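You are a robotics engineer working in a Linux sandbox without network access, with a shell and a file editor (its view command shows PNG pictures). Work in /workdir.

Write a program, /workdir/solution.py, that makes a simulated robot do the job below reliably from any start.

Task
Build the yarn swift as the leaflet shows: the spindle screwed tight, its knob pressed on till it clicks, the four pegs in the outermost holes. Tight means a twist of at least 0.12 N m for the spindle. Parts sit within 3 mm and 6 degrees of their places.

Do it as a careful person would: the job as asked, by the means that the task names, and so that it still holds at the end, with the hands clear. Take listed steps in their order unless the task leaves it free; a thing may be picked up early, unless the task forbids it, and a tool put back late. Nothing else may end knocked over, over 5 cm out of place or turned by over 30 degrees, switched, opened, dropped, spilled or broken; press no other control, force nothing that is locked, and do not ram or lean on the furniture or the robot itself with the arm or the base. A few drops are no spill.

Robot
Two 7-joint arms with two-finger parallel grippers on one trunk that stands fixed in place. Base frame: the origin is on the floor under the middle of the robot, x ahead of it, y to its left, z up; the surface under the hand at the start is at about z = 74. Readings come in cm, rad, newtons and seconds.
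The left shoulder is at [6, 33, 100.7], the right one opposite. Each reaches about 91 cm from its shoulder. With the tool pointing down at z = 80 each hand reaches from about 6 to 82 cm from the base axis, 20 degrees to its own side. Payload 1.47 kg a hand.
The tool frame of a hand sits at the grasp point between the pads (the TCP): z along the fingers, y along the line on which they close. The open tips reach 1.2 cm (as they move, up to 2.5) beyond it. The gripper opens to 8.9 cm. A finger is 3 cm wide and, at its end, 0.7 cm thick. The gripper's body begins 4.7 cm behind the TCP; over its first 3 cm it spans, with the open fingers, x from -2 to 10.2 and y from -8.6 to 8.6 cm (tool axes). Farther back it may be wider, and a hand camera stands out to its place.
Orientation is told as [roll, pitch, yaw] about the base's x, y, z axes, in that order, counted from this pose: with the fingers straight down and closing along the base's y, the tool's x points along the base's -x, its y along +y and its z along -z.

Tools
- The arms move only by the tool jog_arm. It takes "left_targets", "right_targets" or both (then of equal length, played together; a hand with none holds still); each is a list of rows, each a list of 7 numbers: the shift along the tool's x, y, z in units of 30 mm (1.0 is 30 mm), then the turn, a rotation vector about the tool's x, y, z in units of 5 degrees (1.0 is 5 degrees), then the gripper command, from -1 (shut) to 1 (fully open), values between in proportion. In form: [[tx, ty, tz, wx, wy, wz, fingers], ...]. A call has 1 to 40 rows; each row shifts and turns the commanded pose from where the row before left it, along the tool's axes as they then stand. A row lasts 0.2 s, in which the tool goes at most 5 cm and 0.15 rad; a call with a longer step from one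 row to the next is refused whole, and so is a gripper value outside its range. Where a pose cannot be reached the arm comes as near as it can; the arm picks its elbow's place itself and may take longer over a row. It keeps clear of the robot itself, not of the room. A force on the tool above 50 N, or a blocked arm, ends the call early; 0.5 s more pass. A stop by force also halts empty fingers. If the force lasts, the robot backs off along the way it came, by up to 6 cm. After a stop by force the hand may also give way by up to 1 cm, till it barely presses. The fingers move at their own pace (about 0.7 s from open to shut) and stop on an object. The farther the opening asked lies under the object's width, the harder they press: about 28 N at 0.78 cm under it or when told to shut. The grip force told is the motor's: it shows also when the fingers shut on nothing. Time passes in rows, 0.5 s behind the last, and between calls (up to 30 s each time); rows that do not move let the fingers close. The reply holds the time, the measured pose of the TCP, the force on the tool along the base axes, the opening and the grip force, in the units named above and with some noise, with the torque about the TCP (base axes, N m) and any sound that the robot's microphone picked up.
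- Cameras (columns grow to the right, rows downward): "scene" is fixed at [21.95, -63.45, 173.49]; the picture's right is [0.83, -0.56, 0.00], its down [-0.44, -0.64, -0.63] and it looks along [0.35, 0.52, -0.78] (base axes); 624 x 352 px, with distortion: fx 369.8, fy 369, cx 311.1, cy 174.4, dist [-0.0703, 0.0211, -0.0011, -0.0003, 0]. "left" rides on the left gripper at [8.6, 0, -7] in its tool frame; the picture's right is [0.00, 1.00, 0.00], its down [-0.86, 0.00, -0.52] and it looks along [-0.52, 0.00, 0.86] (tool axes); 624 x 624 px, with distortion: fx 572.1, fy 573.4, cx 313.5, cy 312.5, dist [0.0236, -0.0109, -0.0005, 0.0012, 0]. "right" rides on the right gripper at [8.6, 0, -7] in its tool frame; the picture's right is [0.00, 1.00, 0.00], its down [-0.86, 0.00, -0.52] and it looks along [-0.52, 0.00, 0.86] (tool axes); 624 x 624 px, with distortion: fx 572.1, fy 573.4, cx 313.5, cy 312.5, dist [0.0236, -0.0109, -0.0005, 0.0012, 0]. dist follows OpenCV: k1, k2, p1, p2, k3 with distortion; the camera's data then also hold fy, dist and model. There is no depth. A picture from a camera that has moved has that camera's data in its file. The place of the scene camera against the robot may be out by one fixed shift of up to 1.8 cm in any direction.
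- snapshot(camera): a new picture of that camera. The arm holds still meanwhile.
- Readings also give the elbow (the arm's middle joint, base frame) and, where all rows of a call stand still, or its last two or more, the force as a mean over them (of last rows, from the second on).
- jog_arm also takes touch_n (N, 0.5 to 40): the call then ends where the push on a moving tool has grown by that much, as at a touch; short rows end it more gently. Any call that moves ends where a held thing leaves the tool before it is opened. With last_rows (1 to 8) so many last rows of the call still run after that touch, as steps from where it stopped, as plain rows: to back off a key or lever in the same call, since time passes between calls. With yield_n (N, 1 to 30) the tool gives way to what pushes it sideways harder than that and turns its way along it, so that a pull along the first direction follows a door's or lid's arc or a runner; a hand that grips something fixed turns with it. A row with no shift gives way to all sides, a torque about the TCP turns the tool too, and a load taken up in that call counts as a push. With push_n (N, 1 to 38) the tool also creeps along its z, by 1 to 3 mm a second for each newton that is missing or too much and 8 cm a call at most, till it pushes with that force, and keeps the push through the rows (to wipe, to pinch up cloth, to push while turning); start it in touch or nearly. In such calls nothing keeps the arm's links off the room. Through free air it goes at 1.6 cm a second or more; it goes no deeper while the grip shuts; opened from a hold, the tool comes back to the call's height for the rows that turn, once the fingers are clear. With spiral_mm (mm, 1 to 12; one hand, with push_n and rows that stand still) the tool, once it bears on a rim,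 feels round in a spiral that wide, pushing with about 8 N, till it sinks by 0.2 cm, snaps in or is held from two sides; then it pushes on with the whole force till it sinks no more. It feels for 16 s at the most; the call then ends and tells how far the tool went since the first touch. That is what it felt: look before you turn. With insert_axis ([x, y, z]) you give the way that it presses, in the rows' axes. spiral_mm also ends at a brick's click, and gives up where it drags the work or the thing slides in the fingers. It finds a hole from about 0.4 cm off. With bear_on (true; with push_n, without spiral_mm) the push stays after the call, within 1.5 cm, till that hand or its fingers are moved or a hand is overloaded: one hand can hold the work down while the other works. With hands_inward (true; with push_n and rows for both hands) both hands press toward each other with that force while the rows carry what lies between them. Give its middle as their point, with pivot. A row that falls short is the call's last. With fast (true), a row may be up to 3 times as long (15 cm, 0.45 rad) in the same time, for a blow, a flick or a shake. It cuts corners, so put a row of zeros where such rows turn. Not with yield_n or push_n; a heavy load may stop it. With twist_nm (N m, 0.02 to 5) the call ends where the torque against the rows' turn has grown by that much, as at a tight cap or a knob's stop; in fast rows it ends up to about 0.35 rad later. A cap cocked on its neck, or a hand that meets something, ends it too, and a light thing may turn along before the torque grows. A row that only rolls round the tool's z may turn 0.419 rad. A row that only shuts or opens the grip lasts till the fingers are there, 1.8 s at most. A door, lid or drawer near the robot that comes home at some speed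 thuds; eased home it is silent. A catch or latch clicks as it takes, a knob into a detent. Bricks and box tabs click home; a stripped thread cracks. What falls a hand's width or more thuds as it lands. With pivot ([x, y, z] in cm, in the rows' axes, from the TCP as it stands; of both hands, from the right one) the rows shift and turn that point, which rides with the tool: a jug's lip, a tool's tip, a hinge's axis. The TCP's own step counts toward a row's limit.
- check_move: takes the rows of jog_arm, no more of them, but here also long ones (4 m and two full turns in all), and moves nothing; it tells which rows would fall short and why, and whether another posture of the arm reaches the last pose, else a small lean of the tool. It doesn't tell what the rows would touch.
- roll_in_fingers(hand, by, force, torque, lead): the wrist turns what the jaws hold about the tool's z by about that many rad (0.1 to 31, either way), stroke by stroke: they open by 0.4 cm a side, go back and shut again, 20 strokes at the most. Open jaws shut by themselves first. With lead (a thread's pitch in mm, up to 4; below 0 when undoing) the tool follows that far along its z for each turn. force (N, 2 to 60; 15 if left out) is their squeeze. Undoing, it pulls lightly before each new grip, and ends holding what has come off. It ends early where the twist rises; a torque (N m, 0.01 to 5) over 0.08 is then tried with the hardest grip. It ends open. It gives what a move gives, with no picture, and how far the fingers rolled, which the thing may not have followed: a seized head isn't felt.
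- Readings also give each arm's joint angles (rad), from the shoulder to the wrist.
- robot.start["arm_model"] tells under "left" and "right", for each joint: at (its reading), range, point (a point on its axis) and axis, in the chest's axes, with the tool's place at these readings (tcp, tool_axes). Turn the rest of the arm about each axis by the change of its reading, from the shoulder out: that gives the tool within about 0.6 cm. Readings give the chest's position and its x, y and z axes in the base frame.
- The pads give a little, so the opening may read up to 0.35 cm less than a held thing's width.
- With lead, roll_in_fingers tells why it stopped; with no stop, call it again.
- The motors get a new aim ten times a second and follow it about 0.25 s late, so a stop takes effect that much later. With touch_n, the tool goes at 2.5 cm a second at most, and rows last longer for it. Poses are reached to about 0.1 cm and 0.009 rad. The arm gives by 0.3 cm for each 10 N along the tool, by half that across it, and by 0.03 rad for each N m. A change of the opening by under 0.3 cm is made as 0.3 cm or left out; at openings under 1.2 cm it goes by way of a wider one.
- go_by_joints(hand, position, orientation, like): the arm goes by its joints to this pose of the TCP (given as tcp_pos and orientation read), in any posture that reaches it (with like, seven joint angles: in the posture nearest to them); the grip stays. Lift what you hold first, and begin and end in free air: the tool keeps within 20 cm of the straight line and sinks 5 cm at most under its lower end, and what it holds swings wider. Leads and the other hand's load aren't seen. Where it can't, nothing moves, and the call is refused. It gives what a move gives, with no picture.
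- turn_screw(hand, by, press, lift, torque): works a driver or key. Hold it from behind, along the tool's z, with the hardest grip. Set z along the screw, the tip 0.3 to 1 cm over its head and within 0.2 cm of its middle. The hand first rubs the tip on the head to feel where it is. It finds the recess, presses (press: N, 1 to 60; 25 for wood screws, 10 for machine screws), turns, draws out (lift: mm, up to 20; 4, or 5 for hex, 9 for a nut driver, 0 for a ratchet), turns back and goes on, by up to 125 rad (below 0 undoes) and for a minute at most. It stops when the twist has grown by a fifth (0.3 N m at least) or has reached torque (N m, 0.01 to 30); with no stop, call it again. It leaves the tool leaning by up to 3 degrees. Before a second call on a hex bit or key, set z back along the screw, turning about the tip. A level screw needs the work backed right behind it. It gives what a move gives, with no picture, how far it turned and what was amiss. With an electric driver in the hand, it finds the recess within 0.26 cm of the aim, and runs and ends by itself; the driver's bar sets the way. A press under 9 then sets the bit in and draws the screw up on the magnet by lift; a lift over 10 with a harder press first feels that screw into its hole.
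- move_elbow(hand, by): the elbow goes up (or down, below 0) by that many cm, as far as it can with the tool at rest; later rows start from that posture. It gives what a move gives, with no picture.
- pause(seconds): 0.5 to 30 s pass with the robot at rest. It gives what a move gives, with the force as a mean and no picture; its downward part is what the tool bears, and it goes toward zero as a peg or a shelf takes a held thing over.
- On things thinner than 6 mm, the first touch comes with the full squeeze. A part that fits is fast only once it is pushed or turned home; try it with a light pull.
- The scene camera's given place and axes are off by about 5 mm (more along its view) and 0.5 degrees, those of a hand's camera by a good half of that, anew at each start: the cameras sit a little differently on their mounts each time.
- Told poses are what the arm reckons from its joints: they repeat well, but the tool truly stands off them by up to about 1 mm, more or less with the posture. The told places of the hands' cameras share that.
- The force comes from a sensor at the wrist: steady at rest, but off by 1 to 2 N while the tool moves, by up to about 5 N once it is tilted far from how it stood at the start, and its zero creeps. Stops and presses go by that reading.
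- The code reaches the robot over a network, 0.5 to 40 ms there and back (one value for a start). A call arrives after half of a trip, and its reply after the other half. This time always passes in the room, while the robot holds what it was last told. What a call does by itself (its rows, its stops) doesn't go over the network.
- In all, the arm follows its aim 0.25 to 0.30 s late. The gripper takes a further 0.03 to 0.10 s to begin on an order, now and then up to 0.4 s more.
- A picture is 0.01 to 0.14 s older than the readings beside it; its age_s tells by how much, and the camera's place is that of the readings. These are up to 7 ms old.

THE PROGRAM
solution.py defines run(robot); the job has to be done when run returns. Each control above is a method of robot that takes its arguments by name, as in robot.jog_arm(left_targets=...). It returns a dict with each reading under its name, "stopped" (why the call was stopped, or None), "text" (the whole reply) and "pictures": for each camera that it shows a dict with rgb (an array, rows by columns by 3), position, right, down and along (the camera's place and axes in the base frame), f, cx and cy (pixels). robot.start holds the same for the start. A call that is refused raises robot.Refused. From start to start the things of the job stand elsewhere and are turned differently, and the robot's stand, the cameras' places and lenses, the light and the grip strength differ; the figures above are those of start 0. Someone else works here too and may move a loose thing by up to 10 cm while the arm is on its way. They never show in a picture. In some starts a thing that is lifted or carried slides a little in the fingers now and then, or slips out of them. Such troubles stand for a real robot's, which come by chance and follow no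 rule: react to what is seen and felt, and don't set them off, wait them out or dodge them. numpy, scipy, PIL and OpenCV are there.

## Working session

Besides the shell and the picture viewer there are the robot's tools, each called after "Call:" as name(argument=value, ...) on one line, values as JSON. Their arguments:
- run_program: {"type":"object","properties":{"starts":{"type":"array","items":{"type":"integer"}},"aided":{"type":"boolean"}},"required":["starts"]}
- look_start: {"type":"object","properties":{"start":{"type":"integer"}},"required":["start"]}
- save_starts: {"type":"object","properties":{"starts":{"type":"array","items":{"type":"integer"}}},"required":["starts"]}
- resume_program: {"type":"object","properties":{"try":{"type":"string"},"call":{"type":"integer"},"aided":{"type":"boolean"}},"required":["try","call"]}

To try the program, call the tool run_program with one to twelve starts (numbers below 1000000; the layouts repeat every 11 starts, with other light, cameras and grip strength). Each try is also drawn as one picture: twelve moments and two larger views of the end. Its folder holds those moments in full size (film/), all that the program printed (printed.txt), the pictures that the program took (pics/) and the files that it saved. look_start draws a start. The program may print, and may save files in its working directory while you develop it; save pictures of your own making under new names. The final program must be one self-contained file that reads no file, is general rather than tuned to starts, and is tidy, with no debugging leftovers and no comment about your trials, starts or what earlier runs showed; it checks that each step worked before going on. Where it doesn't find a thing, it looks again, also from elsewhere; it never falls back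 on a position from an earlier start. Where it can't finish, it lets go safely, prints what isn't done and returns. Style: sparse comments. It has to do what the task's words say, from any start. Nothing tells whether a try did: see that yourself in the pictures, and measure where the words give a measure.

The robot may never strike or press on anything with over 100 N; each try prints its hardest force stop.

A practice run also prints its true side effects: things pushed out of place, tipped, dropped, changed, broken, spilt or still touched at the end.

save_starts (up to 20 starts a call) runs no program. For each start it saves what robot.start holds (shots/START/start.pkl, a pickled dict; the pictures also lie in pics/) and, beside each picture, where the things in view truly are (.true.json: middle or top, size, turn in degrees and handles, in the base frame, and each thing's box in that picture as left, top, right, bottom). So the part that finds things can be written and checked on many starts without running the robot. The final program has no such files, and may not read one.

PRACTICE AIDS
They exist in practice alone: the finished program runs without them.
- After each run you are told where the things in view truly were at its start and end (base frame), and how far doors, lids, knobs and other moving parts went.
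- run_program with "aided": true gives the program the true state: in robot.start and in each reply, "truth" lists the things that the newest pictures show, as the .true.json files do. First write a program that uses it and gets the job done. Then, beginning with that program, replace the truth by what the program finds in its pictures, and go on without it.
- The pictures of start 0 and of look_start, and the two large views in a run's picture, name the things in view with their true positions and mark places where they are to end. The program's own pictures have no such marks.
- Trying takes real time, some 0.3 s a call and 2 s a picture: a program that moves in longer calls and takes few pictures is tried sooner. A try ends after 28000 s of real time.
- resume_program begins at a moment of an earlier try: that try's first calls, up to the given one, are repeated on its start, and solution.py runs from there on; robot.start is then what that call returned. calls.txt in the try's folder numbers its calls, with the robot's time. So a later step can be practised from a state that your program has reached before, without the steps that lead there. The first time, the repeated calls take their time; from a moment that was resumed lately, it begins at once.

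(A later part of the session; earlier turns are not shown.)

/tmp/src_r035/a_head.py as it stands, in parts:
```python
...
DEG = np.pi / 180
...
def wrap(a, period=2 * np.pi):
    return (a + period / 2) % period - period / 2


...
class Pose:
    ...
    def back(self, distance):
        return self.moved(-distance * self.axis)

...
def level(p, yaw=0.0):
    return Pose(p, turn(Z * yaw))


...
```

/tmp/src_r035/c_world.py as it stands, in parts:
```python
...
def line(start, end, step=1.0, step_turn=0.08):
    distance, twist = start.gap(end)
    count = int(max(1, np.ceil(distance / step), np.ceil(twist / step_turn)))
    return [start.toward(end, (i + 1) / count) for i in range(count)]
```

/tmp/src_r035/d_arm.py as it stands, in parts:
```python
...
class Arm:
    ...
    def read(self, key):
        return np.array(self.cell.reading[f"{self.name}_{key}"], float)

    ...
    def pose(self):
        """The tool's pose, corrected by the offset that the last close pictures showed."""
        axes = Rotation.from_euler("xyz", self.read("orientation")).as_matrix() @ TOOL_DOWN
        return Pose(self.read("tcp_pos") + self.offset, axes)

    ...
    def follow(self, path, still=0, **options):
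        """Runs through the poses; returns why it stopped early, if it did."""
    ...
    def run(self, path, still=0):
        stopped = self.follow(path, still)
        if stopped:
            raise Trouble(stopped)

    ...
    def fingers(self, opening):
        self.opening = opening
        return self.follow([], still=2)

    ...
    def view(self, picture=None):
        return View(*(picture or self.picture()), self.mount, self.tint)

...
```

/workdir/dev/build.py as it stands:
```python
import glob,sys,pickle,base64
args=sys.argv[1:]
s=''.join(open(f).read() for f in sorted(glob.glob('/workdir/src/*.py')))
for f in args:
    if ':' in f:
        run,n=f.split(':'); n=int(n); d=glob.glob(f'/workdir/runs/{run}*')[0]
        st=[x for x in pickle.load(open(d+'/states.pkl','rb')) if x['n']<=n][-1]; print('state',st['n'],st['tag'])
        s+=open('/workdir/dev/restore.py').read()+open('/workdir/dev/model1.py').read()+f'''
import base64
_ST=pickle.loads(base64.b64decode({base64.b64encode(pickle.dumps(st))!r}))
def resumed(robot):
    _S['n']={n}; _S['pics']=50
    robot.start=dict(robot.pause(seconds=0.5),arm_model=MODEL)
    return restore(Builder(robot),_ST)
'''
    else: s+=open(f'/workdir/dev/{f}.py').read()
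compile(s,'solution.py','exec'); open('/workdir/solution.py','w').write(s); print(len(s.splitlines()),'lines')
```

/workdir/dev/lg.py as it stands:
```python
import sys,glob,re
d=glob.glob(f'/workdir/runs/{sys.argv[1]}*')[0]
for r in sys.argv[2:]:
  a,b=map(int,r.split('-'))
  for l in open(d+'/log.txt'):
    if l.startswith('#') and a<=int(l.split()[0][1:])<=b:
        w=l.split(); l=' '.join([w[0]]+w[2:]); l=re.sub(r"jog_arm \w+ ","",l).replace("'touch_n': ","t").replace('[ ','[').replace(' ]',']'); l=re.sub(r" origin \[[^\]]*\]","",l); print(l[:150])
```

Call:
run_program(starts=[69,70,71,72,73,74,75,76,77,78,79], aided=false)

```text
start 69: the program ran to its end; ended at 1487 s after 794 calls; force stops 0; side effects: none; picture: runs/035_start69/film.png
truly, at the start (base frame, cm): cross foot middle [62.5, 35.0, 76.1], turned -90.0 degrees; glide washer middle [66.9, -13.9, 75.7], turned 107.0 degrees; blue swift arm middle [52.5, 29.5, 75.8], turned -90.0 degrees; white swift arm middle [43.3, -14.3, 75.6], turned 34.0 degrees; hub disc middle [81.1, -20.9, 75.3], turned 108.0 degrees; skein peg middle [80.3, -8.7, 79.7], turned -96.0 degrees; skein peg middle [70.3, -23.8, 79.7], turned 68.0 degrees; skein peg middle [68.0, -30.0, 76.0], turned -89.0 degrees; skein peg middle [79.3, -29.1, 79.7], turned -177.0 degrees; crank pin middle [67.4, 47.6, 78.0], turned 19.0 degrees; crank grip middle [75.2, 38.0, 76.7], turned 2.0 degrees; spindle middle [76.7, 4.3, 76.1], turned 47.0 degrees; spindle knob middle [68.6, -36.7, 75.2], turned 128.0 degrees; swift foot middle [65.0, 7.0, 76.1], turned -90.0 degrees; swift work board middle [65.0, 7.0, 75.4], turned -90.0 degrees
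truly, at the end (base frame, cm): cross foot middle [65.0, 6.9, 76.1], turned 0.0 degrees; blue swift arm middle [65.1, 6.9, 80.2], turned -46.0 degrees; white swift arm middle [65.1, 6.9, 80.2], turned -135.0 degrees; hub disc middle [65.1, 6.9, 81.5], turned 159.0 degrees; skein peg middle [76.1, 17.7, 84.3], turned -81.0 degrees; skein peg middle [75.9, -4.3, 84.3], turned 91.0 degrees; skein peg middle [54.3, 18.0, 84.3], turned 56.0 degrees; skein peg middle [54.0, -4.0, 84.3], turned -147.0 degrees; crank pin middle [60.8, 2.7, 82.6], turned -16.0 degrees; crank grip middle [60.8, 2.7, 83.7], turned -101.0 degrees; spindle knob middle [65.0, 6.9, 83.2], turned -121.0 degrees
Trying again: the cross foot left the fingers.
Trying again: the cross foot left the fingers.
Trying again: the cross foot left the fingers.
Trying again: the knob left the fingers.
The yarn swift is built.
calls 794 real 2791 cpu 150

start 70: the program ran to its end; ended at 1147 s after 619 calls; force stops 0; side effects: none; picture: runs/035_start70/film.png
truly, at the start (base frame, cm): cross foot middle [62.5, 30.0, 76.1], turned -90.0 degrees; glide washer middle [69.9, -18.3, 75.3], turned -22.0 degrees; blue swift arm middle [52.5, 24.5, 75.8], turned -90.0 degrees; white swift arm middle [43.2, -21.9, 75.4], turned 71.0 degrees; hub disc middle [81.2, -31.9, 75.3], turned 7.0 degrees; skein peg middle [70.6, -9.6, 79.7], turned -134.0 degrees; skein peg middle [64.5, -24.1, 80.3], turned 148.0 degrees; skein peg middle [82.6, -25.9, 78.8], turned -44.0 degrees; skein peg middle [75.6, -39.5, 78.8], turned 20.0 degrees; crank pin middle [68.0, 28.5, 78.0], turned 124.0 degrees; crank grip middle [78.8, 27.5, 76.7], turned -41.0 degrees; spindle middle [77.5, -0.1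, 76.2], turned 144.0 degrees; spindle knob middle [68.7, -28.5, 76.1], turned -86.0 degrees; swift foot middle [65.0, 2.0, 76.1], turned -90.0 degrees; swift work board middle [65.0, 2.0, 75.4], turned -90.0 degrees
truly, at the end (base frame, cm): cross foot middle [65.0, 2.0, 76.1], turned -1.0 degrees; blue swift arm middle [65.0, 2.0, 80.2], turned -46.0 degrees; white swift arm middle [65.0, 2.0, 80.2], turned -136.0 degrees; hub disc middle [65.0, 1.9, 81.5], turned 29.0 degrees; skein peg middle [76.2, 12.7, 84.3], turned -160.0 degrees; skein peg middle [53.8, -8.7, 84.3], turned 172.0 degrees; skein peg middle [54.2, 13.1, 84.3], turned -4.0 degrees; skein peg middle [75.8, -9.1, 84.3], turned 42.0 degrees; crank pin middle [60.7, -2.2, 82.6], turned 89.0 degrees; crank grip middle [60.7, -2.3, 83.7], turned -67.0 degrees; spindle knob middle [65.0, 1.9, 83.2], turned -42.0 degrees
The yarn swift is built.
calls 619 real 2310 cpu 106

start 71: the program ran to its end; ended at 1260 s after 676 calls; force stops 0; side effects: none; picture: runs/035_start71/film.png
truly, at the start (base frame, cm): cross foot middle [62.5, 40.0, 76.1], turned -90.0 degrees; glide washer middle [71.0, 7.9, 75.3], turned -9.0 degrees; blue swift arm middle [52.5, 34.5, 75.8], turned -90.0 degrees; white swift arm middle [49.2, -12.8, 75.8], turned -114.0 degrees; hub disc middle [65.4, -12.6, 75.6], turned -35.0 degrees; skein peg middle [78.0, 19.6, 79.7], turned 52.0 degrees; skein peg middle [60.6, -28.7, 79.7], turned 124.0 degrees; skein peg middle [79.9, -19.4, 79.7], turned 180.0 degrees; skein peg middle [77.5, -34.2, 75.1], turned 11.0 degrees; crank pin middle [81.0, 52.0, 78.0], turned -172.0 degrees; crank grip middle [68.6, 49.8, 76.7], turned -146.0 degrees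; spindle middle [71.7, 20.1, 76.1], turned -21.0 degrees; spindle knob middle [70.2, -22.6, 76.1], turned -60.0 degrees; swift foot middle [65.0, 12.0, 76.1], turned -90.0 degrees; swift work board middle [65.0, 12.0, 75.4], turned -90.0 degrees
truly, at the end (base frame, cm): cross foot middle [65.0, 12.1, 76.1], turned -180.0 degrees; blue swift arm middle [65.0, 12.1, 80.2], turned 136.0 degrees; white swift arm middle [65.0, 12.0, 80.2], turned -135.0 degrees; hub disc middle [65.0, 12.0, 81.5], turned -72.0 degrees; skein peg middle [75.9, 23.1, 84.3], turned 65.0 degrees; skein peg middle [54.1, 1.0, 84.3], turned 155.0 degrees; skein peg middle [53.9, 23.0, 84.3], turned -150.0 degrees; crank pin middle [60.7, 7.8, 82.6], turned 146.0 degrees; crank grip middle [60.7, 7.7, 83.7], turned -175.0 degrees; spindle knob middle [65.0, 12.0, 83.2], turned -30.0 degrees
Trying again: the fingers did not close on the washer as planned.
The yarn swift is built.
calls 676 real 2450 cpu 125

start 72: the program ran to its end; ended at 1175 s after 641 calls; force stops 0; side effects: none; picture: runs/035_start72/film.png
truly, at the start (base frame, cm): cross foot middle [62.5, 25.0, 76.1], turned -90.0 degrees; glide washer middle [72.6, 4.0, 75.3], turned 91.0 degrees; blue swift arm middle [52.5, 19.5, 75.8], turned -90.0 degrees; white swift arm middle [57.2, -42.4, 75.8], turned -95.0 degrees; hub disc middle [70.6, -28.0, 75.3], turned -9.0 degrees; skein peg middle [74.3, -3.1, 79.7], turned 101.0 degrees; skein peg middle [64.8, -23.3, 76.2], turned -13.0 degrees; skein peg middle [81.6, -27.3, 79.7], turned 1.0 degrees; skein peg middle [82.6, -43.4, 78.8], turned -15.0 degrees; crank pin middle [73.0, 40.3, 77.1], turned -8.0 degrees; crank grip middle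 [66.7, 27.7, 76.7], turned -175.0 degrees; spindle middle [72.6, -9.5, 76.1], turned -64.0 degrees; spindle knob middle [66.9, -42.2, 76.1], turned 17.0 degrees; swift foot middle [65.0, -3.0, 76.1], turned -90.0 degrees; swift work board middle [65.0, -3.0, 75.4], turned -90.0 degrees
truly, at the end (base frame, cm): cross foot middle [65.5, -3.3, 76.1], turned -177.0 degrees; blue swift arm middle [65.5, -3.3, 80.2], turned -42.0 degrees; white swift arm middle [65.5, -3.3, 80.2], turned -134.0 degrees; hub disc middle [65.5, -3.2, 81.5], turned 38.0 degrees; skein peg middle [76.2, 7.9, 84.3], turned 88.0 degrees; skein peg middle [54.0, 7.1, 84.3], turned -109.0 degrees; skein peg middle [54.8, -14.5, 84.3], turned 39.0 degrees; skein peg middle [77.0, -13.7, 84.3], turned 5.0 degrees; crank pin middle [61.3, -7.7, 82.6], turned -53.0 degrees; crank grip middle [61.3, -7.7, 83.7], turned 149.0 degrees; spindle knob middle [65.5, -3.2, 83.2], turned 59.0 degrees
Trying again: the crank grip left the fingers.
The yarn swift is built.
calls 641 real 2238 cpu 124

start 73: the program ran to its end; ended at 988 s after 549 calls; force stops 0; side effects: none; picture: runs/035_start73/film.png
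truly, at the start (base frame, cm): cross foot middle [66.6, 53.2, 76.0], turned -137.0 degrees; glide washer middle [61.6, -4.1, 75.8], turned 147.0 degrees; blue swift arm middle [52.5, 34.5, 75.8], turned -90.0 degrees; white swift arm middle [52.5, -10.5, 75.8], turned -90.0 degrees; hub disc middle [81.9, -25.3, 75.3], turned 146.0 degrees; skein peg middle [73.6, -2.2, 79.7], turned -179.0 degrees; skein peg middle [60.9, -19.1, 79.7], turned 11.0 degrees; skein peg middle [81.4, -18.1, 79.7], turned 100.0 degrees; skein peg middle [71.4, -16.3, 79.7], turned -10.0 degrees; crank pin middle [67.4, 36.0, 78.0], turned 155.0 degrees; crank grip middle [72.1, 37.3, 76.7], turned -74.0 degrees; spindle middle [69.8, 29.5, 76.2], turned -97.0 degrees; spindle knob middle [63.8, -27.6, 76.1], turned -7.0 degrees; swift foot middle [65.0, 12.0, 76.1], turned -90.0 degrees; swift work board middle [65.0, 12.0, 75.4], turned -90.0 degrees
truly, at the end (base frame, cm): cross foot middle [65.1, 12.2, 76.1], turned -179.0 degrees; blue swift arm middle [65.1, 12.2, 80.2], turned 136.0 degrees; white swift arm middle [65.1, 12.2, 80.2], turned -134.0 degrees; hub disc middle [65.1, 12.2, 81.5], turned 166.0 degrees; skein peg middle [75.8, 23.4, 84.3], turned -179.0 degrees; skein peg middle [54.4, 1.0, 84.3], turned 28.0 degrees; skein peg middle [53.8, 22.8, 84.3], turned 139.0 degrees; skein peg middle [76.3, 1.4, 84.3], turned 10.0 degrees; crank pin middle [61.0, 7.8, 82.6], turned 142.0 degrees; crank grip middle [61.0, 7.9, 83.7], turned -92.0 degrees; spindle knob middle [65.1, 12.2, 83.2], turned 11.0 degrees
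The yarn swift is built.
calls 549 real 2112 cpu 103

start 74: the program ran to its end; ended at 1364 s after 717 calls; force stops 0; side effects: none; picture: runs/035_start74/film.png
truly, at the start (base frame, cm): cross foot middle [62.5, 40.0, 76.1], turned -90.0 degrees; glide washer middle [72.3, 6.4, 75.3], turned -111.0 degrees; blue swift arm middle [52.5, 34.5, 75.8], turned -90.0 degrees; white swift arm middle [48.4, -12.2, 75.8], turned 94.0 degrees; hub disc middle [80.7, -25.0, 75.3], turned 133.0 degrees; skein peg middle [69.1, -1.7, 77.0], turned -10.0 degrees; skein peg middle [70.6, -14.9, 79.7], turned -85.0 degrees; skein peg middle [83.0, -18.3, 78.8], turned -52.0 degrees; skein peg middle [71.2, -23.0, 79.7], turned 120.0 degrees; crank pin middle [69.7, 52.3, 78.0], turned 108.0 degrees; crank grip middle [70.4, 44.0, 76.7], turned -47.0 degrees; spindle middle [71.7, 29.1, 76.1], turned -133.0 degrees; spindle knob middle [79.2, -12.1, 76.1], turned 137.0 degrees
truly, at the end (base frame, cm): cross foot middle [65.2, 12.1, 76.1], turned 179.0 degrees; blue swift arm middle [65.3, 12.0, 80.2], turned 134.0 degrees; white swift arm middle [65.3, 12.0, 80.2], turned -138.0 degrees; hub disc middle [65.2, 12.0, 81.5], turned 163.0 degrees; skein peg middle [53.9, 1.6, 84.3], turned -66.0 degrees; skein peg middle [76.0, 0.8, 84.3], turned -60.0 degrees; skein peg middle [54.6, 23.2, 84.3], turned 147.0 degrees; crank pin middle [60.8, 8.0, 82.6], turned 70.0 degrees; crank grip middle [60.8, 7.9, 83.7], turned -72.0 degrees; spindle knob middle [65.2, 12.0, 83.2], turned -180.0 degrees
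Trying again: the spindle left the fingers.
Trying again: there is no room to set the peg down.
Trying again: the peg left the fingers.
The yarn swift is built.
calls 717 real 2657 cpu 149

start 75: the program ran to its end; ended at 1313 s after 773 calls; force stops 0; side effects: none; picture: runs/035_start75/film.png
truly, at the start (base frame, cm): cross foot middle [62.5, 25.0, 76.1], turned -90.0 degrees; glide washer middle [69.0, -20.5, 75.3], turned 114.0 degrees; blue swift arm middle [52.5, 19.5, 75.8], turned -90.0 degrees; white swift arm middle [48.4, -28.5, 75.8], turned -56.0 degrees; hub disc middle [82.3, -30.6, 75.2], turned -140.0 degrees; skein peg middle [75.2, 3.9, 79.7], turned 154.0 degrees; skein peg middle [62.0, -34.1, 79.7], turned -82.0 degrees; skein peg middle [79.2, -37.9, 79.7], turned -93.0 degrees; skein peg middle [70.7, -40.6, 79.7], turned -159.0 degrees; crank pin middle [77.3, 35.4, 78.0], turned 174.0 degrees; crank grip middle [68.7, 27.0, 76.7], turned 67.0 degrees; spindle middle [69.5, 12.3, 76.1], turned 106.0 degrees; spindle knob middle [71.3, -27.1, 76.1], turned 19.0 degrees; swift foot middle [65.0, -3.0, 76.1], turned -90.0 degrees; swift work board middle [65.0, -3.0, 75.4], turned -90.0 degrees
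truly, at the end (base frame, cm): cross foot middle [65.0, -3.0, 76.1], turned 0.0 degrees; glide washer middle [65.0, -3.0, 78.9], turned 176.0 degrees; blue swift arm middle [65.0, -2.9, 80.2], turned -46.0 degrees; white swift arm middle [65.0, -3.0, 80.2], turned -136.0 degrees; hub disc middle [65.0, -3.0, 81.5], turned -92.0 degrees; skein peg middle [76.2, 7.7, 84.3], turned 149.0 degrees; skein peg middle [53.8, -13.6, 84.3], turned -60.0 degrees; skein peg middle [54.2, 8.2, 84.3], turned -56.0 degrees; skein peg middle [75.7, -14.1, 84.3], turned -149.0 degrees; crank pin middle [60.7, -7.1, 82.6], turned 122.0 degrees; crank grip middle [60.7, -7.2, 83.7], turned 33.0 degrees; spindle knob middle [65.0, -3.0, 83.2], turned 49.0 degrees
Trying again: the fingers did not close on the washer as planned.
The yarn swift is built.
calls 773 real 2891 cpu 108

start 76: the program ran to its end; ended at 1168 s after 641 calls; force stops 0; side effects: none; picture: runs/035_start76/film.png
truly, at the start (base frame, cm): cross foot middle [62.5, 35.0, 76.1], turned -90.0 degrees; glide washer middle [78.4, -2.6, 75.3], turned 71.0 degrees; blue swift arm middle [52.5, 29.5, 75.8], turned -90.0 degrees; white swift arm middle [52.5, -15.5, 75.8], turned -90.0 degrees; hub disc middle [65.4, -24.2, 75.3], turned 10.0 degrees; skein peg middle [69.8, -1.7, 79.7], turned -79.0 degrees; skein peg middle [71.7, -33.0, 79.7], turned -27.0 degrees; skein peg middle [70.3, -25.6, 79.7], turned -78.0 degrees; skein peg middle [64.1, -15.8, 79.7], turned -99.0 degrees; crank pin middle [72.1, 36.8, 78.0], turned -159.0 degrees; crank grip middle [70.0, 44.6, 76.7], turned 57.0 degrees; spindle middle [77.4, 22.4, 76.2], turned 140.0 degrees; spindle knob middle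 [68.2, -18.3, 76.1], turned 86.0 degrees; swift foot middle [65.0, 7.0, 76.1], turned -90.0 degrees; swift work board middle [65.0, 7.0, 75.4], turned -90.0 degrees
truly, at the end (base frame, cm): cross foot middle [65.0, 7.3, 76.1], turned 0.0 degrees; blue swift arm middle [65.1, 7.3, 80.2], turned -45.0 degrees; white swift arm middle [65.1, 7.3, 80.2], turned -134.0 degrees; hub disc middle [65.0, 7.3, 81.5], turned 91.0 degrees; skein peg middle [76.0, -3.7, 84.3], turned -94.0 degrees; skein peg middle [54.2, 18.4, 84.3], turned 31.0 degrees; skein peg middle [54.2, -3.7, 84.3], turned -53.0 degrees; skein peg middle [76.0, 18.4, 84.3], turned -68.0 degrees; crank pin middle [60.9, 3.0, 82.6], turned 164.0 degrees; crank grip middle [61.0, 3.0, 83.7], turned 15.0 degrees; spindle knob middle [65.0, 7.2, 83.2], turned 76.0 degrees
The yarn swift is built.
calls 641 real 2325 cpu 124

start 77: the program ran to its end; ended at 1208 s after 637 calls; force stops 0; side effects: none; picture: runs/035_start77/film.png
truly, at the start (base frame, cm): cross foot middle [64.6, 30.6, 76.1], turned 80.0 degrees; glide washer middle [62.8, -19.2, 75.8], turned -37.0 degrees; blue swift arm middle [52.5, 19.5, 75.8], turned -90.0 degrees; white swift arm middle [52.0, -23.1, 75.8], turned 72.0 degrees; hub disc middle [68.7, -31.4, 75.3], turned 74.0 degrees; skein peg middle [78.9, -3.6, 79.7], turned -43.0 degrees; skein peg middle [70.0, -25.3, 79.7], turned 75.0 degrees; skein peg middle [79.0, -29.3, 79.7], turned 5.0 degrees; skein peg middle [68.4, -40.6, 79.7], turned -117.0 degrees; crank pin middle [74.4, 36.6, 78.0], turned 73.0 degrees; crank grip middle [78.8, 40.9, 75.8], turned 77.0 degrees; spindle middle [71.0, 9.8, 76.2], turned -13.0 degrees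; spindle knob middle [62.5, -48.7, 75.2], turned 168.0 degrees; swift foot middle [65.0, -3.0, 76.1], turned -90.0 degrees; swift work board middle [65.0, -3.0, 75.4], turned -90.0 degrees
truly, at the end (base frame, cm): cross foot middle [65.2, -2.9, 76.1], turned 0.0 degrees; glide washer middle [65.2, -2.8, 78.9], turned -54.0 degrees; blue swift arm middle [65.2, -2.8, 80.2], turned -45.0 degrees; white swift arm middle [65.2, -2.8, 80.2], turned -135.0 degrees; hub disc middle [65.2, -2.8, 81.5], turned 67.0 degrees; skein peg middle [76.2, 8.1, 84.3], turned -29.0 degrees; skein peg middle [54.3, -13.8, 84.3], turned 89.0 degrees; skein peg middle [76.2, -13.8, 84.3], turned 33.0 degrees; skein peg middle [54.3, 8.2, 84.3], turned -72.0 degrees; crank pin middle [61.0, -7.1, 82.6], turned 35.0 degrees; crank grip middle [61.0, -7.1, 83.7], turned 34.0 degrees; spindle knob middle [65.2, -2.8, 83.2], turned 92.0 degrees
The yarn swift is built.
calls 637 real 2266 cpu 116

start 78: the program ran to its end; ended at 1228 s after 674 calls; force stops 0; side effects: none; picture: runs/035_start78/film.png
truly, at the start (base frame, cm): cross foot middle [62.5, 25.0, 76.1], turned -90.0 degrees; glide washer middle [75.1, -9.1, 75.3], turned -67.0 degrees; blue swift arm middle [52.5, 19.5, 75.8], turned -90.0 degrees; white swift arm middle [52.5, -25.5, 75.8], turned -90.0 degrees; hub disc middle [69.8, -34.3, 75.3], turned -147.0 degrees; skein peg middle [70.6, -21.2, 79.7], turned 99.0 degrees; skein peg middle [64.0, -25.3, 76.1], turned -1.0 degrees; skein peg middle [68.0, -26.3, 79.7], turned -89.0 degrees; skein peg middle [68.9, -42.8, 79.7], turned -48.0 degrees; crank pin middle [70.7, 33.8, 78.0], turned -105.0 degrees; crank grip middle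 [67.2, 28.8, 76.7], turned 107.0 degrees; spindle middle [71.4, 6.6, 76.1], turned -176.0 degrees; spindle knob middle [81.1, -36.8, 76.1], turned -1.0 degrees; swift foot middle [65.0, -3.0, 76.1], turned -90.0 degrees; swift work board middle [65.0, -3.0, 75.4], turned -90.0 degrees
truly, at the end (base frame, cm): cross foot middle [64.9, -3.3, 76.1], turned 178.0 degrees; glide washer middle [65.0, -3.3, 78.9], turned -108.0 degrees; blue swift arm middle [65.0, -3.3, 80.2], turned -47.0 degrees; white swift arm middle [64.9, -3.3, 80.2], turned -137.0 degrees; hub disc middle [64.9, -3.2, 81.5], turned -84.0 degrees; skein peg middle [75.5, -14.6, 84.3], turned 98.0 degrees; skein peg middle [54.4, 8.0, 84.3], turned -94.0 degrees; skein peg middle [76.2, 7.4, 84.3], turned -64.0 degrees; skein peg middle [53.7, -13.9, 84.3], turned 44.0 degrees; crank pin middle [60.6, -7.5, 82.6], turned -146.0 degrees; crank grip middle [60.6, -7.5, 83.7], turned 68.0 degrees; spindle knob middle [64.9, -3.2, 83.2], turned 30.0 degrees
Trying again: the spindle left the fingers.
The yarn swift is built.
calls 674 real 2590 cpu 136

start 79: the program ran to its end; ended at 2123 s after 1055 calls; force stops 0; side effects: none; picture: runs/035_start79/film.png
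truly, at the start (base frame, cm): cross foot middle [62.3, 31.7, 76.1], turned 101.0 degrees; glide washer middle [74.4, -11.0, 75.3], turned -132.0 degrees; blue swift arm middle [52.5, 19.5, 75.8], turned -90.0 degrees; white swift arm middle [56.5, -43.9, 75.7], turned 85.0 degrees; hub disc middle [65.4, -41.7, 75.3], turned -39.0 degrees; skein peg middle [65.4, 11.6, 79.7], turned -93.0 degrees; skein peg middle [80.7, -44.8, 78.8], turned -120.0 degrees; skein peg middle [64.4, -36.2, 79.7], turned -141.0 degrees; skein peg middle [87.5, -33.4, 75.1], turned 115.0 degrees; crank pin middle [70.4, 29.2, 78.0], turned -114.0 degrees; crank grip middle [81.2, 25.6, 76.7], turned 38.0 degrees; spindle middle [73.8, 11.8, 76.1], turned -106.0 degrees; spindle knob middle [68.4, -26.3, 76.1], turned -174.0 degrees; swift foot middle [65.0, -3.0, 76.1], turned -90.0 degrees; swift work board middle [65.0, -3.0, 75.4], turned -90.0 degrees
truly, at the end (base frame, cm): cross foot middle [64.9, -2.9, 76.1], turned -178.0 degrees; blue swift arm middle [65.0, -2.8, 80.2], turned -43.0 degrees; white swift arm middle [65.0, -2.8, 80.2], turned -134.0 degrees; hub disc middle [65.0, -2.8, 81.5], turned 29.0 degrees; skein peg middle [75.8, 8.3, 84.3], turned -86.0 degrees; skein peg middle [76.3, -13.4, 84.3], turned 71.0 degrees; skein peg middle [54.1, -13.9, 84.3], turned -88.0 degrees; skein peg middle [53.5, 7.7, 84.3], turned 58.0 degrees; crank pin middle [60.8, -7.1, 82.6], turned -98.0 degrees; crank grip middle [60.8, -7.1, 83.7], turned 45.0 degrees; spindle knob middle [64.9, -2.9, 83.2], turned -143.0 degrees
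Trying again: the cross foot left the fingers.
Trying again: the peg left the fingers.
Trying again: the peg left the fingers.
Trying again: the peg left the fingers.
Trying again: the crank pin left the fingers.
The yarn swift is built.
calls 1055 real 3870 cpu 261
```

```bash
cd /workdir; ls runs/035_start71 runs/035_start71/film; for d in runs/035_*; do echo -n "${d: -2}: "; grep "twist_nm': 0.19" $d/log.txt | sed -E 's/.*\} (.{22}).* T (\[[^]]*\]).*/\1 \2/' | tr '\n' ' '; grep -o "heard: .*" $d/text.txt | cut -c8-30 | sed 's/ stopped.*//' | tr '\n' '|'; echo; done
```

```text
runs/035_start71:
calls.txt
film
film.png
log.txt
pics
printed.txt
q.txt
solution.py
states.pkl
text.txt

runs/035_start71/film:
00_0s.png
01_39s.png
02_106s.png
03_145s.png
04_209s.png
05_307s.png
06_427s.png
07_601s.png
08_825s.png
09_965s.png
10_1127s.png
11_1260s.png
69: row 13 : the torque gr [-0.08, -0.05, -0.07] thud|snap|
70: row 15 : the torque gr [-0.01, 0.14, -0.12] snap|
71: row 12 : the torque gr [0.09, 0.13, -0.09] snap|
72: row 17 : the torque gr [0.05, -0.19, -0.03] snap|
73: row 13 : the torque gr [-0.18, -0.29, -0.02] snap|
74: row 13 : the torque gr [-0.06, -0.29, 0.0] snap|
75: row 14 : the torque gr [-0.01, -0.09, -0.03] snap|
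76: row 15 : the torque gr [0.0, 0.16, -0.1] snap|
77: row 12 : the torque gr [0.08, -0.06, -0.07] snap|
78: row 16 : the torque gr [0.02, -0.07, -0.1] snap|
79: row 14 : the torque gr [-0.07, -0.1, 0.05] snap|thud|
```

View /workdir/runs/035_start71/film.png

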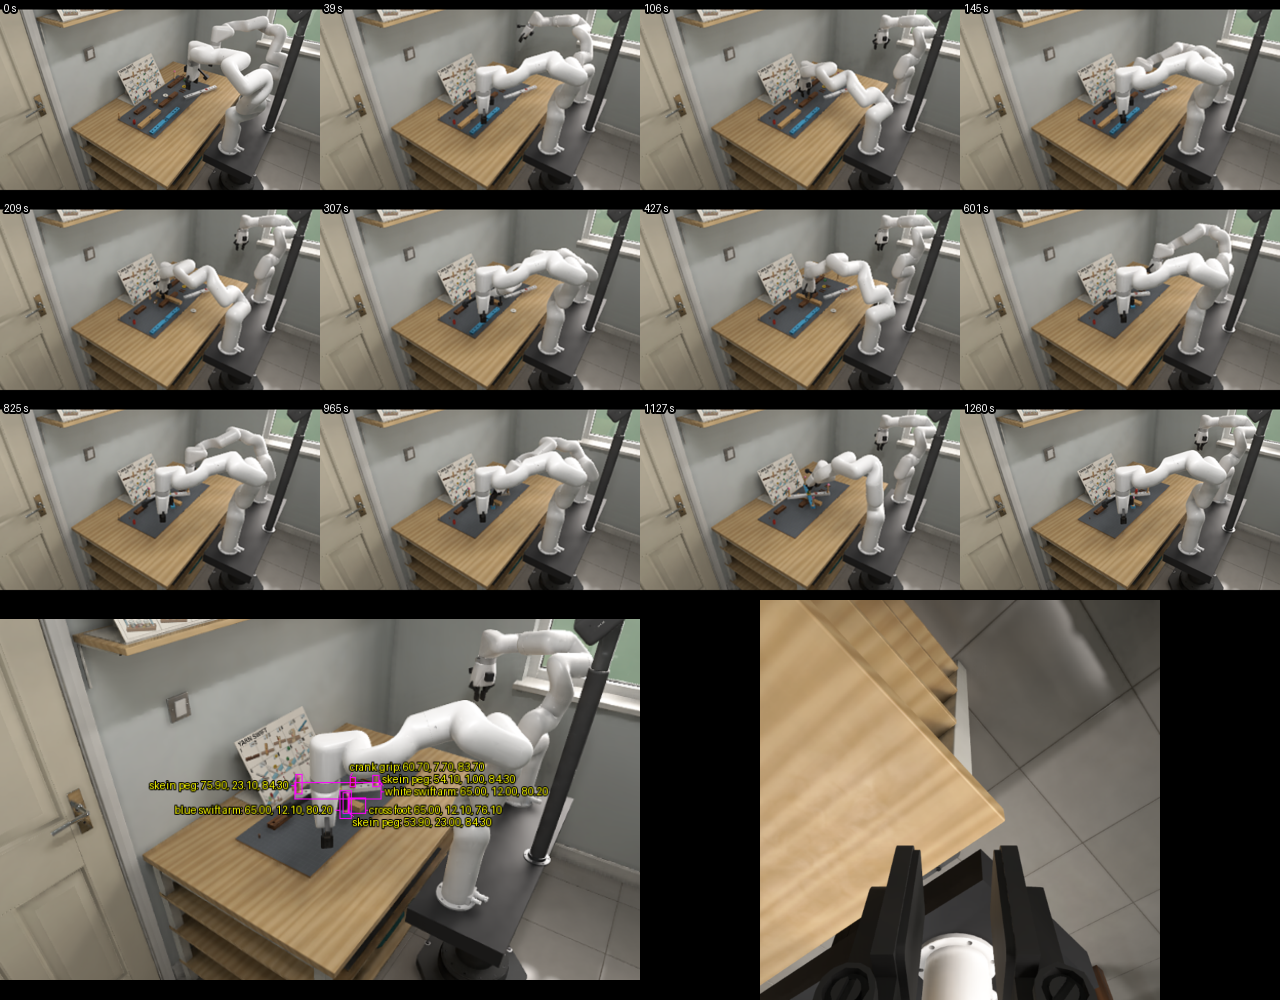

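```bash
cd /workdir; cat > dev/endpics.py <<'E'
import sys,glob,cv2,numpy as np,os
ims=[]
for a in sys.argv[2:]:
  for d in sorted(glob.glob(f'/workdir/runs/{a}*')):
    F=sorted((f for f in glob.glob(d+'/pics/*.png') if 'scene' not in f),key=lambda f:int(os.path.basename(f).split('_')[0]))
    for f in F[-4:][:int(sys.argv[1])] if int(sys.argv[1])>1 else F[-2:-1]:
        im=cv2.resize(cv2.imread(f),(312,312),interpolation=cv2.INTER_AREA); cv2.putText(im,d.split('start')[1],(4,16),0,.6,(0,255,255),2); ims.append(im)
ims+=[ims[0]*0]*(-len(ims)%4); cv2.imwrite('/tmp/a.png',np.vstack([np.hstack(ims[i:i+4]) for i in range(0,len(ims),4)]))
E
python3 dev/endpics.py 4 035_start71 035_start74; for s in 74 79 70; do grep "twist_nm" runs/035_start$s/log.txt | tail -3 | sed -E "s/ [0-9]+s +jog_arm//; s/'//g" | cut -c1-170; done; head -c 1500 dev/x2.py
```

```text
#165 left 39 {push_n: 7, twist_nm: 0.09}  p [64.95 11.95 80.05] F [-3.6  1.4  6.2] T [0.08, -0.01, 0.01] w 3.0 
#173 left 39 {push_n: 7, twist_nm: 0.09} row 24 : the torque grew by the amount asked; the  p [64.95 12.01 80.12] F [-0.3  0.8  0.5] T [-0.06, -0.05, -0.1] w 3.0 
#177 left 40 {push_n: 7, twist_nm: 0.19} row 13 : the torque grew by the amount asked; the  p [64.95 11.96 80.17] F [-0.6  0.2 -0.2] T [-0.06, -0.29, 0.0] w 2.96 
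#195 right 39 {push_n: 7, twist_nm: 0.09}  p [64.98 -2.93 80.08] F [-2.9 -1.3  6.9] T [-0.14, -0.02, 0.0] w 2.96 
#200 right 39 {push_n: 7, twist_nm: 0.09} row 26 : the torque grew by the amount asked; the  p [65.01 -2.85 80.21] F [-0.9 -0.5  1.1] T [-0.05, -0.06, -0.04] w 2.96 
#208 right 40 {push_n: 7, twist_nm: 0.19} row 14 : the torque grew by the amount asked; the  p [64.99 -2.96 80.16] F [-1.7 -0.4  1.3] T [-0.07, -0.1, 0.05] w 2.93 
#184 left 39 {push_n: 7, twist_nm: 0.09}  p [64.97  1.79 80.11] F [-3.3  0.2  5.4] T [0.01, 0.14, 0.02] w 3.0 
#191 left 39 {push_n: 7, twist_nm: 0.09} row 24 : the torque grew by the amount asked; the  p [65.12  1.77 80.16] F [-0.1  0.3  0.7] T [-0.02, -0.03, -0.08] w 3.0 
#195 left 40 {push_n: 7, twist_nm: 0.19} row 15 : the torque grew by the amount asked; the  p [65.06  1.94 80.17] F [-1.2  0.6  1.4] T [-0.01, 0.14, -0.12] w 2.93 


def _run(robot):
    c = resumed(robot)
    arm = c.arms[1]
    def show(tag):
        t = c.reading['text']; _log('=', tag, 'p', arm.pose.p, 'q', arm.read('joint angles'), 'elbow', arm.read('elbow'), '|', [l[:200] for l in t.split('\n') if not l.startswith(('left', 'right_', 'chest', 'clock'))])
    show('start')
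    _S['verbose'] = True
    old = Arm.follow
    def follow(s, path, still=0, **o):
        try: return old(s, path, still, **o)
        except Trouble:
            show('short'); q = s.read('joint angles')
            k = int(np.argmin([s.pose.gap(p) @ np.array([1, 10]) for p in path])); _log('= nearest', k, 'of', len(path), s.pose.gap(path[k]), 'aim', path[-1].p, 'model', s.chain.solve(*stack([path[k], path[-1]]))[0])
            _log('=', robot.check_move(right_targets=s.rows(path[k + 1:]))['text'][-400:])
            raise ValueError
    Arm.follow = follow
    sp = c.spindle
    if sp in c.lost: c.lost.remove(sp); c.things.append(sp)
    R = turn(Z * 2.3161) @ turn(Y * 103 * DEG); sp.pose = Pose(np.array([41.83, -2.47, 75.3]) - R @ sp.shape.middle, R); sp.station = None; sp.entry = 0
    c.tighten()
```

View /tmp/a.png

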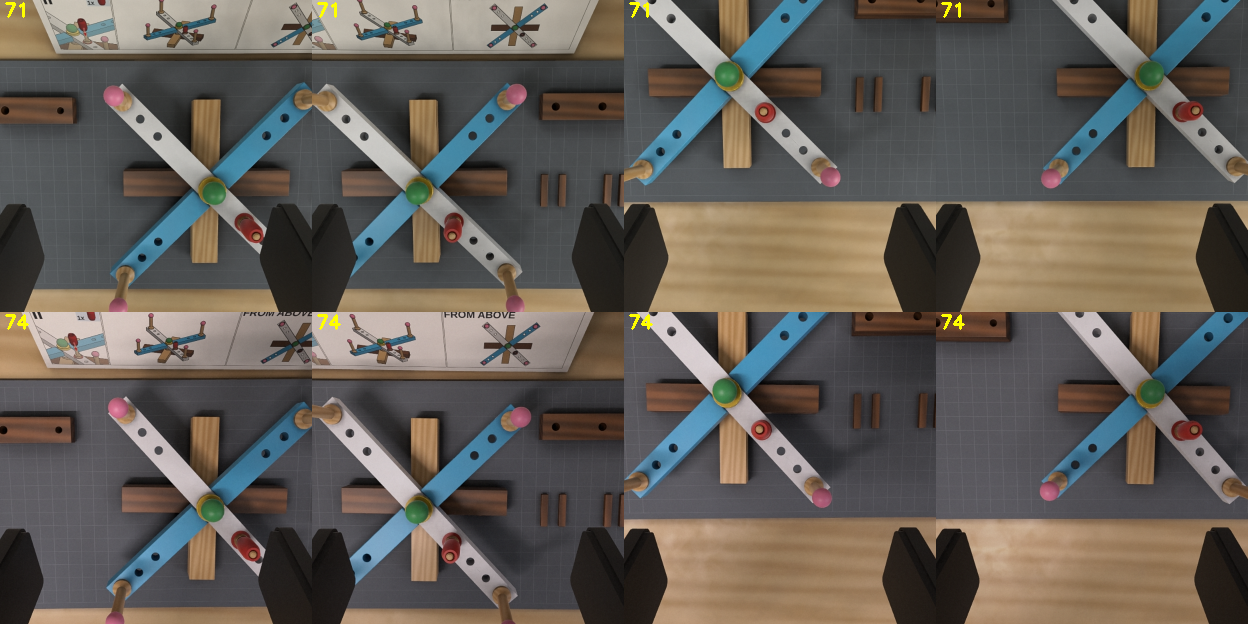

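```bash
cd /workdir; cat > dev/x6.py <<'E'


def _run(robot):
    c = resumed(robot)
    c.reading = robot.pause(seconds=0.5)
    arm = min(c.arms, key=lambda a: a.pose.p[2])
    zero = arm.read('torque')[2]
    print('zero', zero)
    for sense, count, most in (1, 30, 0.24), (-1, 30, 9):
        arm.fingers(0)
        arm.follow([], 4, push_n=7)
        y0, out = arm.pose.yaw, []
        for i in range(count):
            arm.follow([arm.pose @ level([0, 0, 0], sense * 0.5 * DEG * (1 + (i > 20)))], still=3, push_n=7)
            t = arm.read('torque')[2] - zero
            out.append(f"{wrap(arm.pose.yaw - y0) / DEG:.1f}:{t:.2f}")
            if abs(t) > most: break
        print(sense, ' '.join(out))
        arm.fingers(4.6)
        arm.follow([], 3)
    arm.run(line(arm.pose, arm.pose.back(5)))
    arm.view()
E
python3 dev/build.py wrap 035_start74:179 x6
```

```text
state 121 inspect
2405 lines
```

Call:
resume_program(try="035_start74", call=179, aided=true)

```text
start 74: the program ran to its end; ended at 488 s after 72 calls; force stops 0; side effects: none; picture: runs/036_start74/film.png
truly, at the start (base frame, cm): cross foot middle [62.5, 40.0, 76.1], turned -90.0 degrees; glide washer middle [72.3, 6.4, 75.3], turned -111.0 degrees; blue swift arm middle [52.5, 34.5, 75.8], turned -90.0 degrees; white swift arm middle [48.4, -12.2, 75.8], turned 94.0 degrees; hub disc middle [80.7, -25.0, 75.3], turned 133.0 degrees; skein peg middle [69.1, -1.7, 77.0], turned -10.0 degrees; skein peg middle [70.6, -14.9, 79.7], turned -85.0 degrees; skein peg middle [83.0, -18.3, 78.8], turned -52.0 degrees; skein peg middle [71.2, -23.0, 79.7], turned 120.0 degrees; crank pin middle [69.7, 52.3, 78.0], turned 108.0 degrees; crank grip middle [70.4, 44.0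, 76.7], turned -47.0 degrees; spindle middle [71.7, 29.1, 76.1], turned -133.0 degrees; spindle knob middle [79.2, -12.1, 76.1], turned 137.0 degrees
truly, at the end (base frame, cm): cross foot middle [65.2, 12.0, 76.1], turned 177.0 degrees; glide washer middle [72.4, 6.4, 75.3], turned -111.0 degrees; blue swift arm middle [52.6, 34.5, 75.8], turned -90.0 degrees; white swift arm middle [48.5, -12.2, 75.8], turned 94.0 degrees; skein peg middle [68.2, -2.3, 76.0], turned -121.0 degrees; skein peg middle [70.7, -14.9, 79.7], turned -85.0 degrees; skein peg middle [71.3, -23.0, 79.7], turned 120.0 degrees; crank pin middle [69.8, 52.3, 78.0], turned 108.0 degrees; crank grip middle [70.5, 44.0, 76.7], turned -47.0 degrees; spindle middle [65.3, 12.0, 79.2], turned -127.0 degrees; swift foot middle [65.3, 12.0, 76.1], turned -93.0 degrees; swift work board middle [65.1, 12.0, 75.4], turned -90.0 degrees; swift leaflet middle [93.1, 12.9, 87.3], turned -91.0 degrees
zero -0.02
1 -0.4:0.08 -0.6:0.09 -0.9:0.08 -1.7:0.09 -2.2:0.14 -2.5:0.15 -3.3:0.13 -3.6:0.12 -3.9:0.12 -4.6:0.13 -4.9:0.19 -5.6:0.19 -5.9:0.12 -6.5:0.20 -7.3:0.18 -7.6:0.16 -7.9:0.24 -8.6:0.19 -8.9:0.23 -9.6:0.16 -10.0:0.18 -11.2:0.14 -11.7:0.19 -12.9:0.22 -13.9:0.22 -15.0:0.17 -16.1:0.20 -16.9:0.23 -18.0:0.20 -19.1:0.21
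-1 0.1:0.05 0.7:0.01 1.2:0.00 1.7:-0.01 2.2:-0.05 2.7:-0.07 3.2:-0.07 3.6:-0.08 4.1:-0.07 4.5:-0.08 5.0:-0.12 5.5:-0.09 6.2:0.00 6.5:-0.07 6.8:-0.11 7.6:-0.14 7.8:-0.15 8.5:-0.16 8.8:-0.14 9.5:-0.18 10.1:-0.21 10.8:-0.18 12.0:-0.19 12.9:-0.15 13.8:-0.20 15.2:-0.19 15.9:-0.14 17.1:-0.12 18.0:-0.10 19.2:-0.11
calls 251 real 1267 cpu 1
```

```bash
cd /workdir; cat > dev/x6.py <<'E'


SENSE = -1
def _run(robot):
    c = resumed(robot)
    c.reading = robot.pause(seconds=0.5)
    arm = min(c.arms, key=lambda a: a.pose.p[2])
    other = [a for a in c.arms if a is not arm][0]
    def yaws():
        T = {t['name']: t for cam in (arm.name, 'scene') for t in robot.snapshot(camera=cam)['truth']}
        return ' '.join(f"{k[-5:]}{T[k]['yaw']}" for k in ('spindle', 'cross foot') if k in T)
    def tz(): return np.mean([robot.pause(seconds=0.5)[arm.name + '_torque'][2] for _ in range(2)])
    zero = tz()
    print('zero', zero, yaws())
    arm.fingers(0)
    print('gripped', tz() - zero)
    arm.follow([], 4, push_n=7)
    print('pushing', tz() - zero)
    y0, out = arm.pose.yaw, []
    for i in range(26):
        arm.follow([arm.pose @ level([0, 0, 0], SENSE * DEG)], still=3, push_n=7)
        out.append(f"{wrap(arm.pose.yaw - y0) / DEG:.0f}:{arm.read('torque')[2] - zero:.2f}/{tz() - zero:.2f}" + (f' [{yaws()}]' if i % 4 == 3 else ''))
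    print(' '.join(out))
    arm.fingers(4.6)
E
python3 dev/build.py wrap 035_start74:179 x6
```

```text
state 121 inspect
2407 lines
```

Call:
resume_program(try="035_start74", call=179, aided=true)

```text
start 74: the program ran to its end; ended at 493 s after 103 calls; force stops 0; side effects: none; picture: runs/037_start74/film.png
truly, at the start (base frame, cm): cross foot middle [62.5, 40.0, 76.1], turned -90.0 degrees; glide washer middle [72.3, 6.4, 75.3], turned -111.0 degrees; blue swift arm middle [52.5, 34.5, 75.8], turned -90.0 degrees; white swift arm middle [48.4, -12.2, 75.8], turned 94.0 degrees; hub disc middle [80.7, -25.0, 75.3], turned 133.0 degrees; skein peg middle [69.1, -1.7, 77.0], turned -10.0 degrees; skein peg middle [70.6, -14.9, 79.7], turned -85.0 degrees; skein peg middle [83.0, -18.3, 78.8], turned -52.0 degrees; skein peg middle [71.2, -23.0, 79.7], turned 120.0 degrees; crank pin middle [69.7, 52.3, 78.0], turned 108.0 degrees; crank grip middle [70.4, 44.0, 76.7], turned -47.0 degrees; spindle middle [71.7, 29.1, 76.1], turned -133.0 degrees; spindle knob middle [79.2, -12.1, 76.1], turned 137.0 degrees
truly, at the end (base frame, cm): cross foot middle [65.2, 12.0, 76.1], turned -180.0 degrees; glide washer middle [72.4, 6.4, 75.3], turned -111.0 degrees; blue swift arm middle [52.6, 34.5, 75.8], turned -90.0 degrees; white swift arm middle [48.5, -12.2, 75.8], turned 94.0 degrees; skein peg middle [70.7, -14.9, 79.7], turned -85.0 degrees; crank pin middle [69.8, 52.3, 78.0], turned 108.0 degrees; crank grip middle [70.5, 44.0, 76.7], turned -47.0 degrees; spindle middle [65.2, 12.0, 79.2], turned -99.0 degrees; swift foot middle [65.2, 12.0, 76.1], turned -90.0 degrees; swift work board middle [65.1, 12.0, 75.4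], turned -90.0 degrees; swift leaflet middle [93.1, 12.9, 87.3], turned -91.0 degrees
zero -0.02 indle-126.0  foot180.0
gripped 0.03
pushing -0.015000000000000003
1:-0.15/-0.02 2:-0.14/-0.07 3:-0.08/-0.05 4:-0.05/-0.06 [indle-122.0  foot180.0] 5:-0.10/-0.03 6:-0.08/-0.04 7:-0.10/-0.02 8:-0.07/-0.04 [indle-118.0  foot180.0] 9:-0.07/-0.06 10:-0.06/-0.04 11:-0.02/0.00 12:-0.04/-0.03 [indle-113.0  foot-180.0] 13:-0.03/-0.03 14:-0.03/-0.02 15:-0.04/-0.03 16:-0.04/-0.04 [indle-109.0  foot-180.0] 17:-0.03/-0.03 18:-0.04/-0.02 19:-0.04/-0.02 20:-0.03/-0.02 [indle-106.0  foot-180.0] 21:-0.02/-0.02 22:-0.04/-0.04 23:-0.04/-0.02 24:-0.01/-0.01 [indle-102.0  foot-180.0] 25:-0.01/-0.01 26:-0.01/-0.01
calls 282 real 562 cpu 1
```

```bash
cd /workdir; cat > dev/x7.py <<'E'


def _run(robot):
    c = resumed(robot)
    c.reading = robot.pause(seconds=0.5)
    arm = min(c.arms, key=lambda a: a.pose.p[2])
    def yaws():
        T = {t['name']: t for cam in (arm.name, 'scene') for t in robot.snapshot(camera=cam)['truth']}
        return ' '.join(f"{k[-5:]}{T[k]['yaw']}" for k in ('spindle', 'cross foot') if k in T)
    zero = np.mean([robot.pause(seconds=0.5)[arm.name + '_torque'][2] for _ in range(3)])
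    arm.fingers(0)
    arm.follow([], 6, push_n=22)
    y0, out = arm.pose.yaw, []
    for i in range(40):
        arm.follow([arm.pose @ level([0, 0, 0], k * DEG) for k in (1, 2)], push_n=22, bear_on=True)
        out.append(f"{wrap(arm.pose.yaw - y0) / DEG:.0f}:{arm.read('torque')[2] - zero:.2f}" + (f' [{yaws()}]' if i % 4 == 3 else ''))
        if c.heard: out.append(c.heard[:40]); break
    print(' '.join(out))
    arm.fingers(4.6)
E
python3 dev/build.py wrap 035_start74:179 x7; grep -il "crack" runs/*/text.txt runs/*/printed.txt 2>/dev/null | head
```

```text
state 121 inspect
2402 lines
```

Call:
resume_program(try="035_start74", call=179, aided=true)

```text
start 74: the program ran to its end; ended at 441 s after 68 calls; force stops 0; side effects: swi foot is still touched; swi cross is still touched; picture: runs/038_start74/film.png
truly, at the start (base frame, cm): cross foot middle [62.5, 40.0, 76.1], turned -90.0 degrees; glide washer middle [72.3, 6.4, 75.3], turned -111.0 degrees; blue swift arm middle [52.5, 34.5, 75.8], turned -90.0 degrees; white swift arm middle [48.4, -12.2, 75.8], turned 94.0 degrees; hub disc middle [80.7, -25.0, 75.3], turned 133.0 degrees; skein peg middle [69.1, -1.7, 77.0], turned -10.0 degrees; skein peg middle [70.6, -14.9, 79.7], turned -85.0 degrees; skein peg middle [83.0, -18.3, 78.8], turned -52.0 degrees; skein peg middle [71.2, -23.0, 79.7], turned 120.0 degrees; crank pin middle [69.7, 52.3, 78.0], turned 108.0 degrees; crank grip middle [70.4, 44.0, 76.7], turned -47.0 degrees; spindle middle [71.7, 29.1, 76.1], turned -133.0 degrees; spindle knob middle [79.2, -12.1, 76.1], turned 137.0 degrees
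truly, at the end (base frame, cm): cross foot middle [65.6, 12.2, 76.1], turned 176.0 degrees; glide washer middle [72.4, 6.4, 75.3], turned -111.0 degrees; blue swift arm middle [52.6, 34.5, 75.8], turned -90.0 degrees; white swift arm middle [48.5, -12.2, 75.8], turned 94.0 degrees; skein peg middle [68.2, -2.3, 76.0], turned -121.0 degrees; skein peg middle [70.7, -14.9, 79.7], turned -85.0 degrees; crank pin middle [69.8, 52.3, 78.0], turned 108.0 degrees; crank grip middle [70.5, 44.0, 76.7], turned -47.0 degrees; spindle middle [65.7, 12.2, 79.2], turned -140.0 degrees; swift foot middle [65.7, 12.2, 76.1], turned -95.0 degrees; swift work board middle [65.1, 12.0, 75.4], turned -90.0 degrees; swift leaflet middle [93.1, 12.9, 87.3], turned -91.0 degrees
-1:0.20 -3:0.25 -5:0.30 -7:0.33 [indle-131.0  foot180.0] -9:0.37 -11:0.54 -12:1.11 -15:0.20 [indle-137.0  foot176.0] -16:1.03 -17:1.45 -19:1.57 -23:0.35 [indle-137.0  foot176.0] -25:0.36 -27:0.34 -29:0.34 -31:0.31 [indle-137.0  foot176.0] -33:0.30 -35:0.28 -37:0.25 -39:0.22 [indle-137.0  foot176.0] -41:0.33 -43:0.39 -45:0.49 -47:0.54 [indle-138.0  foot176.0] -49:0.58 -51:0.48 -53:0.43 -55:0.41 [indle-140.0  foot176.0] -57:0.45 -59:0.47 -61:0.33 -63:0.36 [indle-140.0  foot176.0] -65:0.25 -67:0.24 -69:0.27 -71:0.11 [indle-140.0  foot176.0] -73:0.18 -75:0.25 -77:0.38 -79:0.49 [indle-140.0  foot176.0]
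calls 247 real 338 cpu 1
```

```bash
cd /workdir; sed -i 's/push_n=22/push_n=13/g; s/range(40)/range(12)/; s/for k in (1, 2)\]/for k in (1,)]/; s/i % 4 == 3/i % 3 == 2/; s/^    y0, out = arm.pose.yaw, \[\]/    y0, out = arm.pose.yaw, [yaws()]/' dev/x7.py; python3 dev/lg.py 035_start79 200-212 | cut -c1-100;  python3 dev/build.py wrap 035_start79:210 x7
```

```text
#200 39 {'push_n': 7, 'twist_nm': 0.09} row 26 : the torque grew by the amount asked; the p [65.01 -
#208 40 {'push_n': 7, 'twist_nm': 0.19} row 14 : the torque grew by the amount asked; the p [64.99 -
state 147 inspect
2402 lines
```

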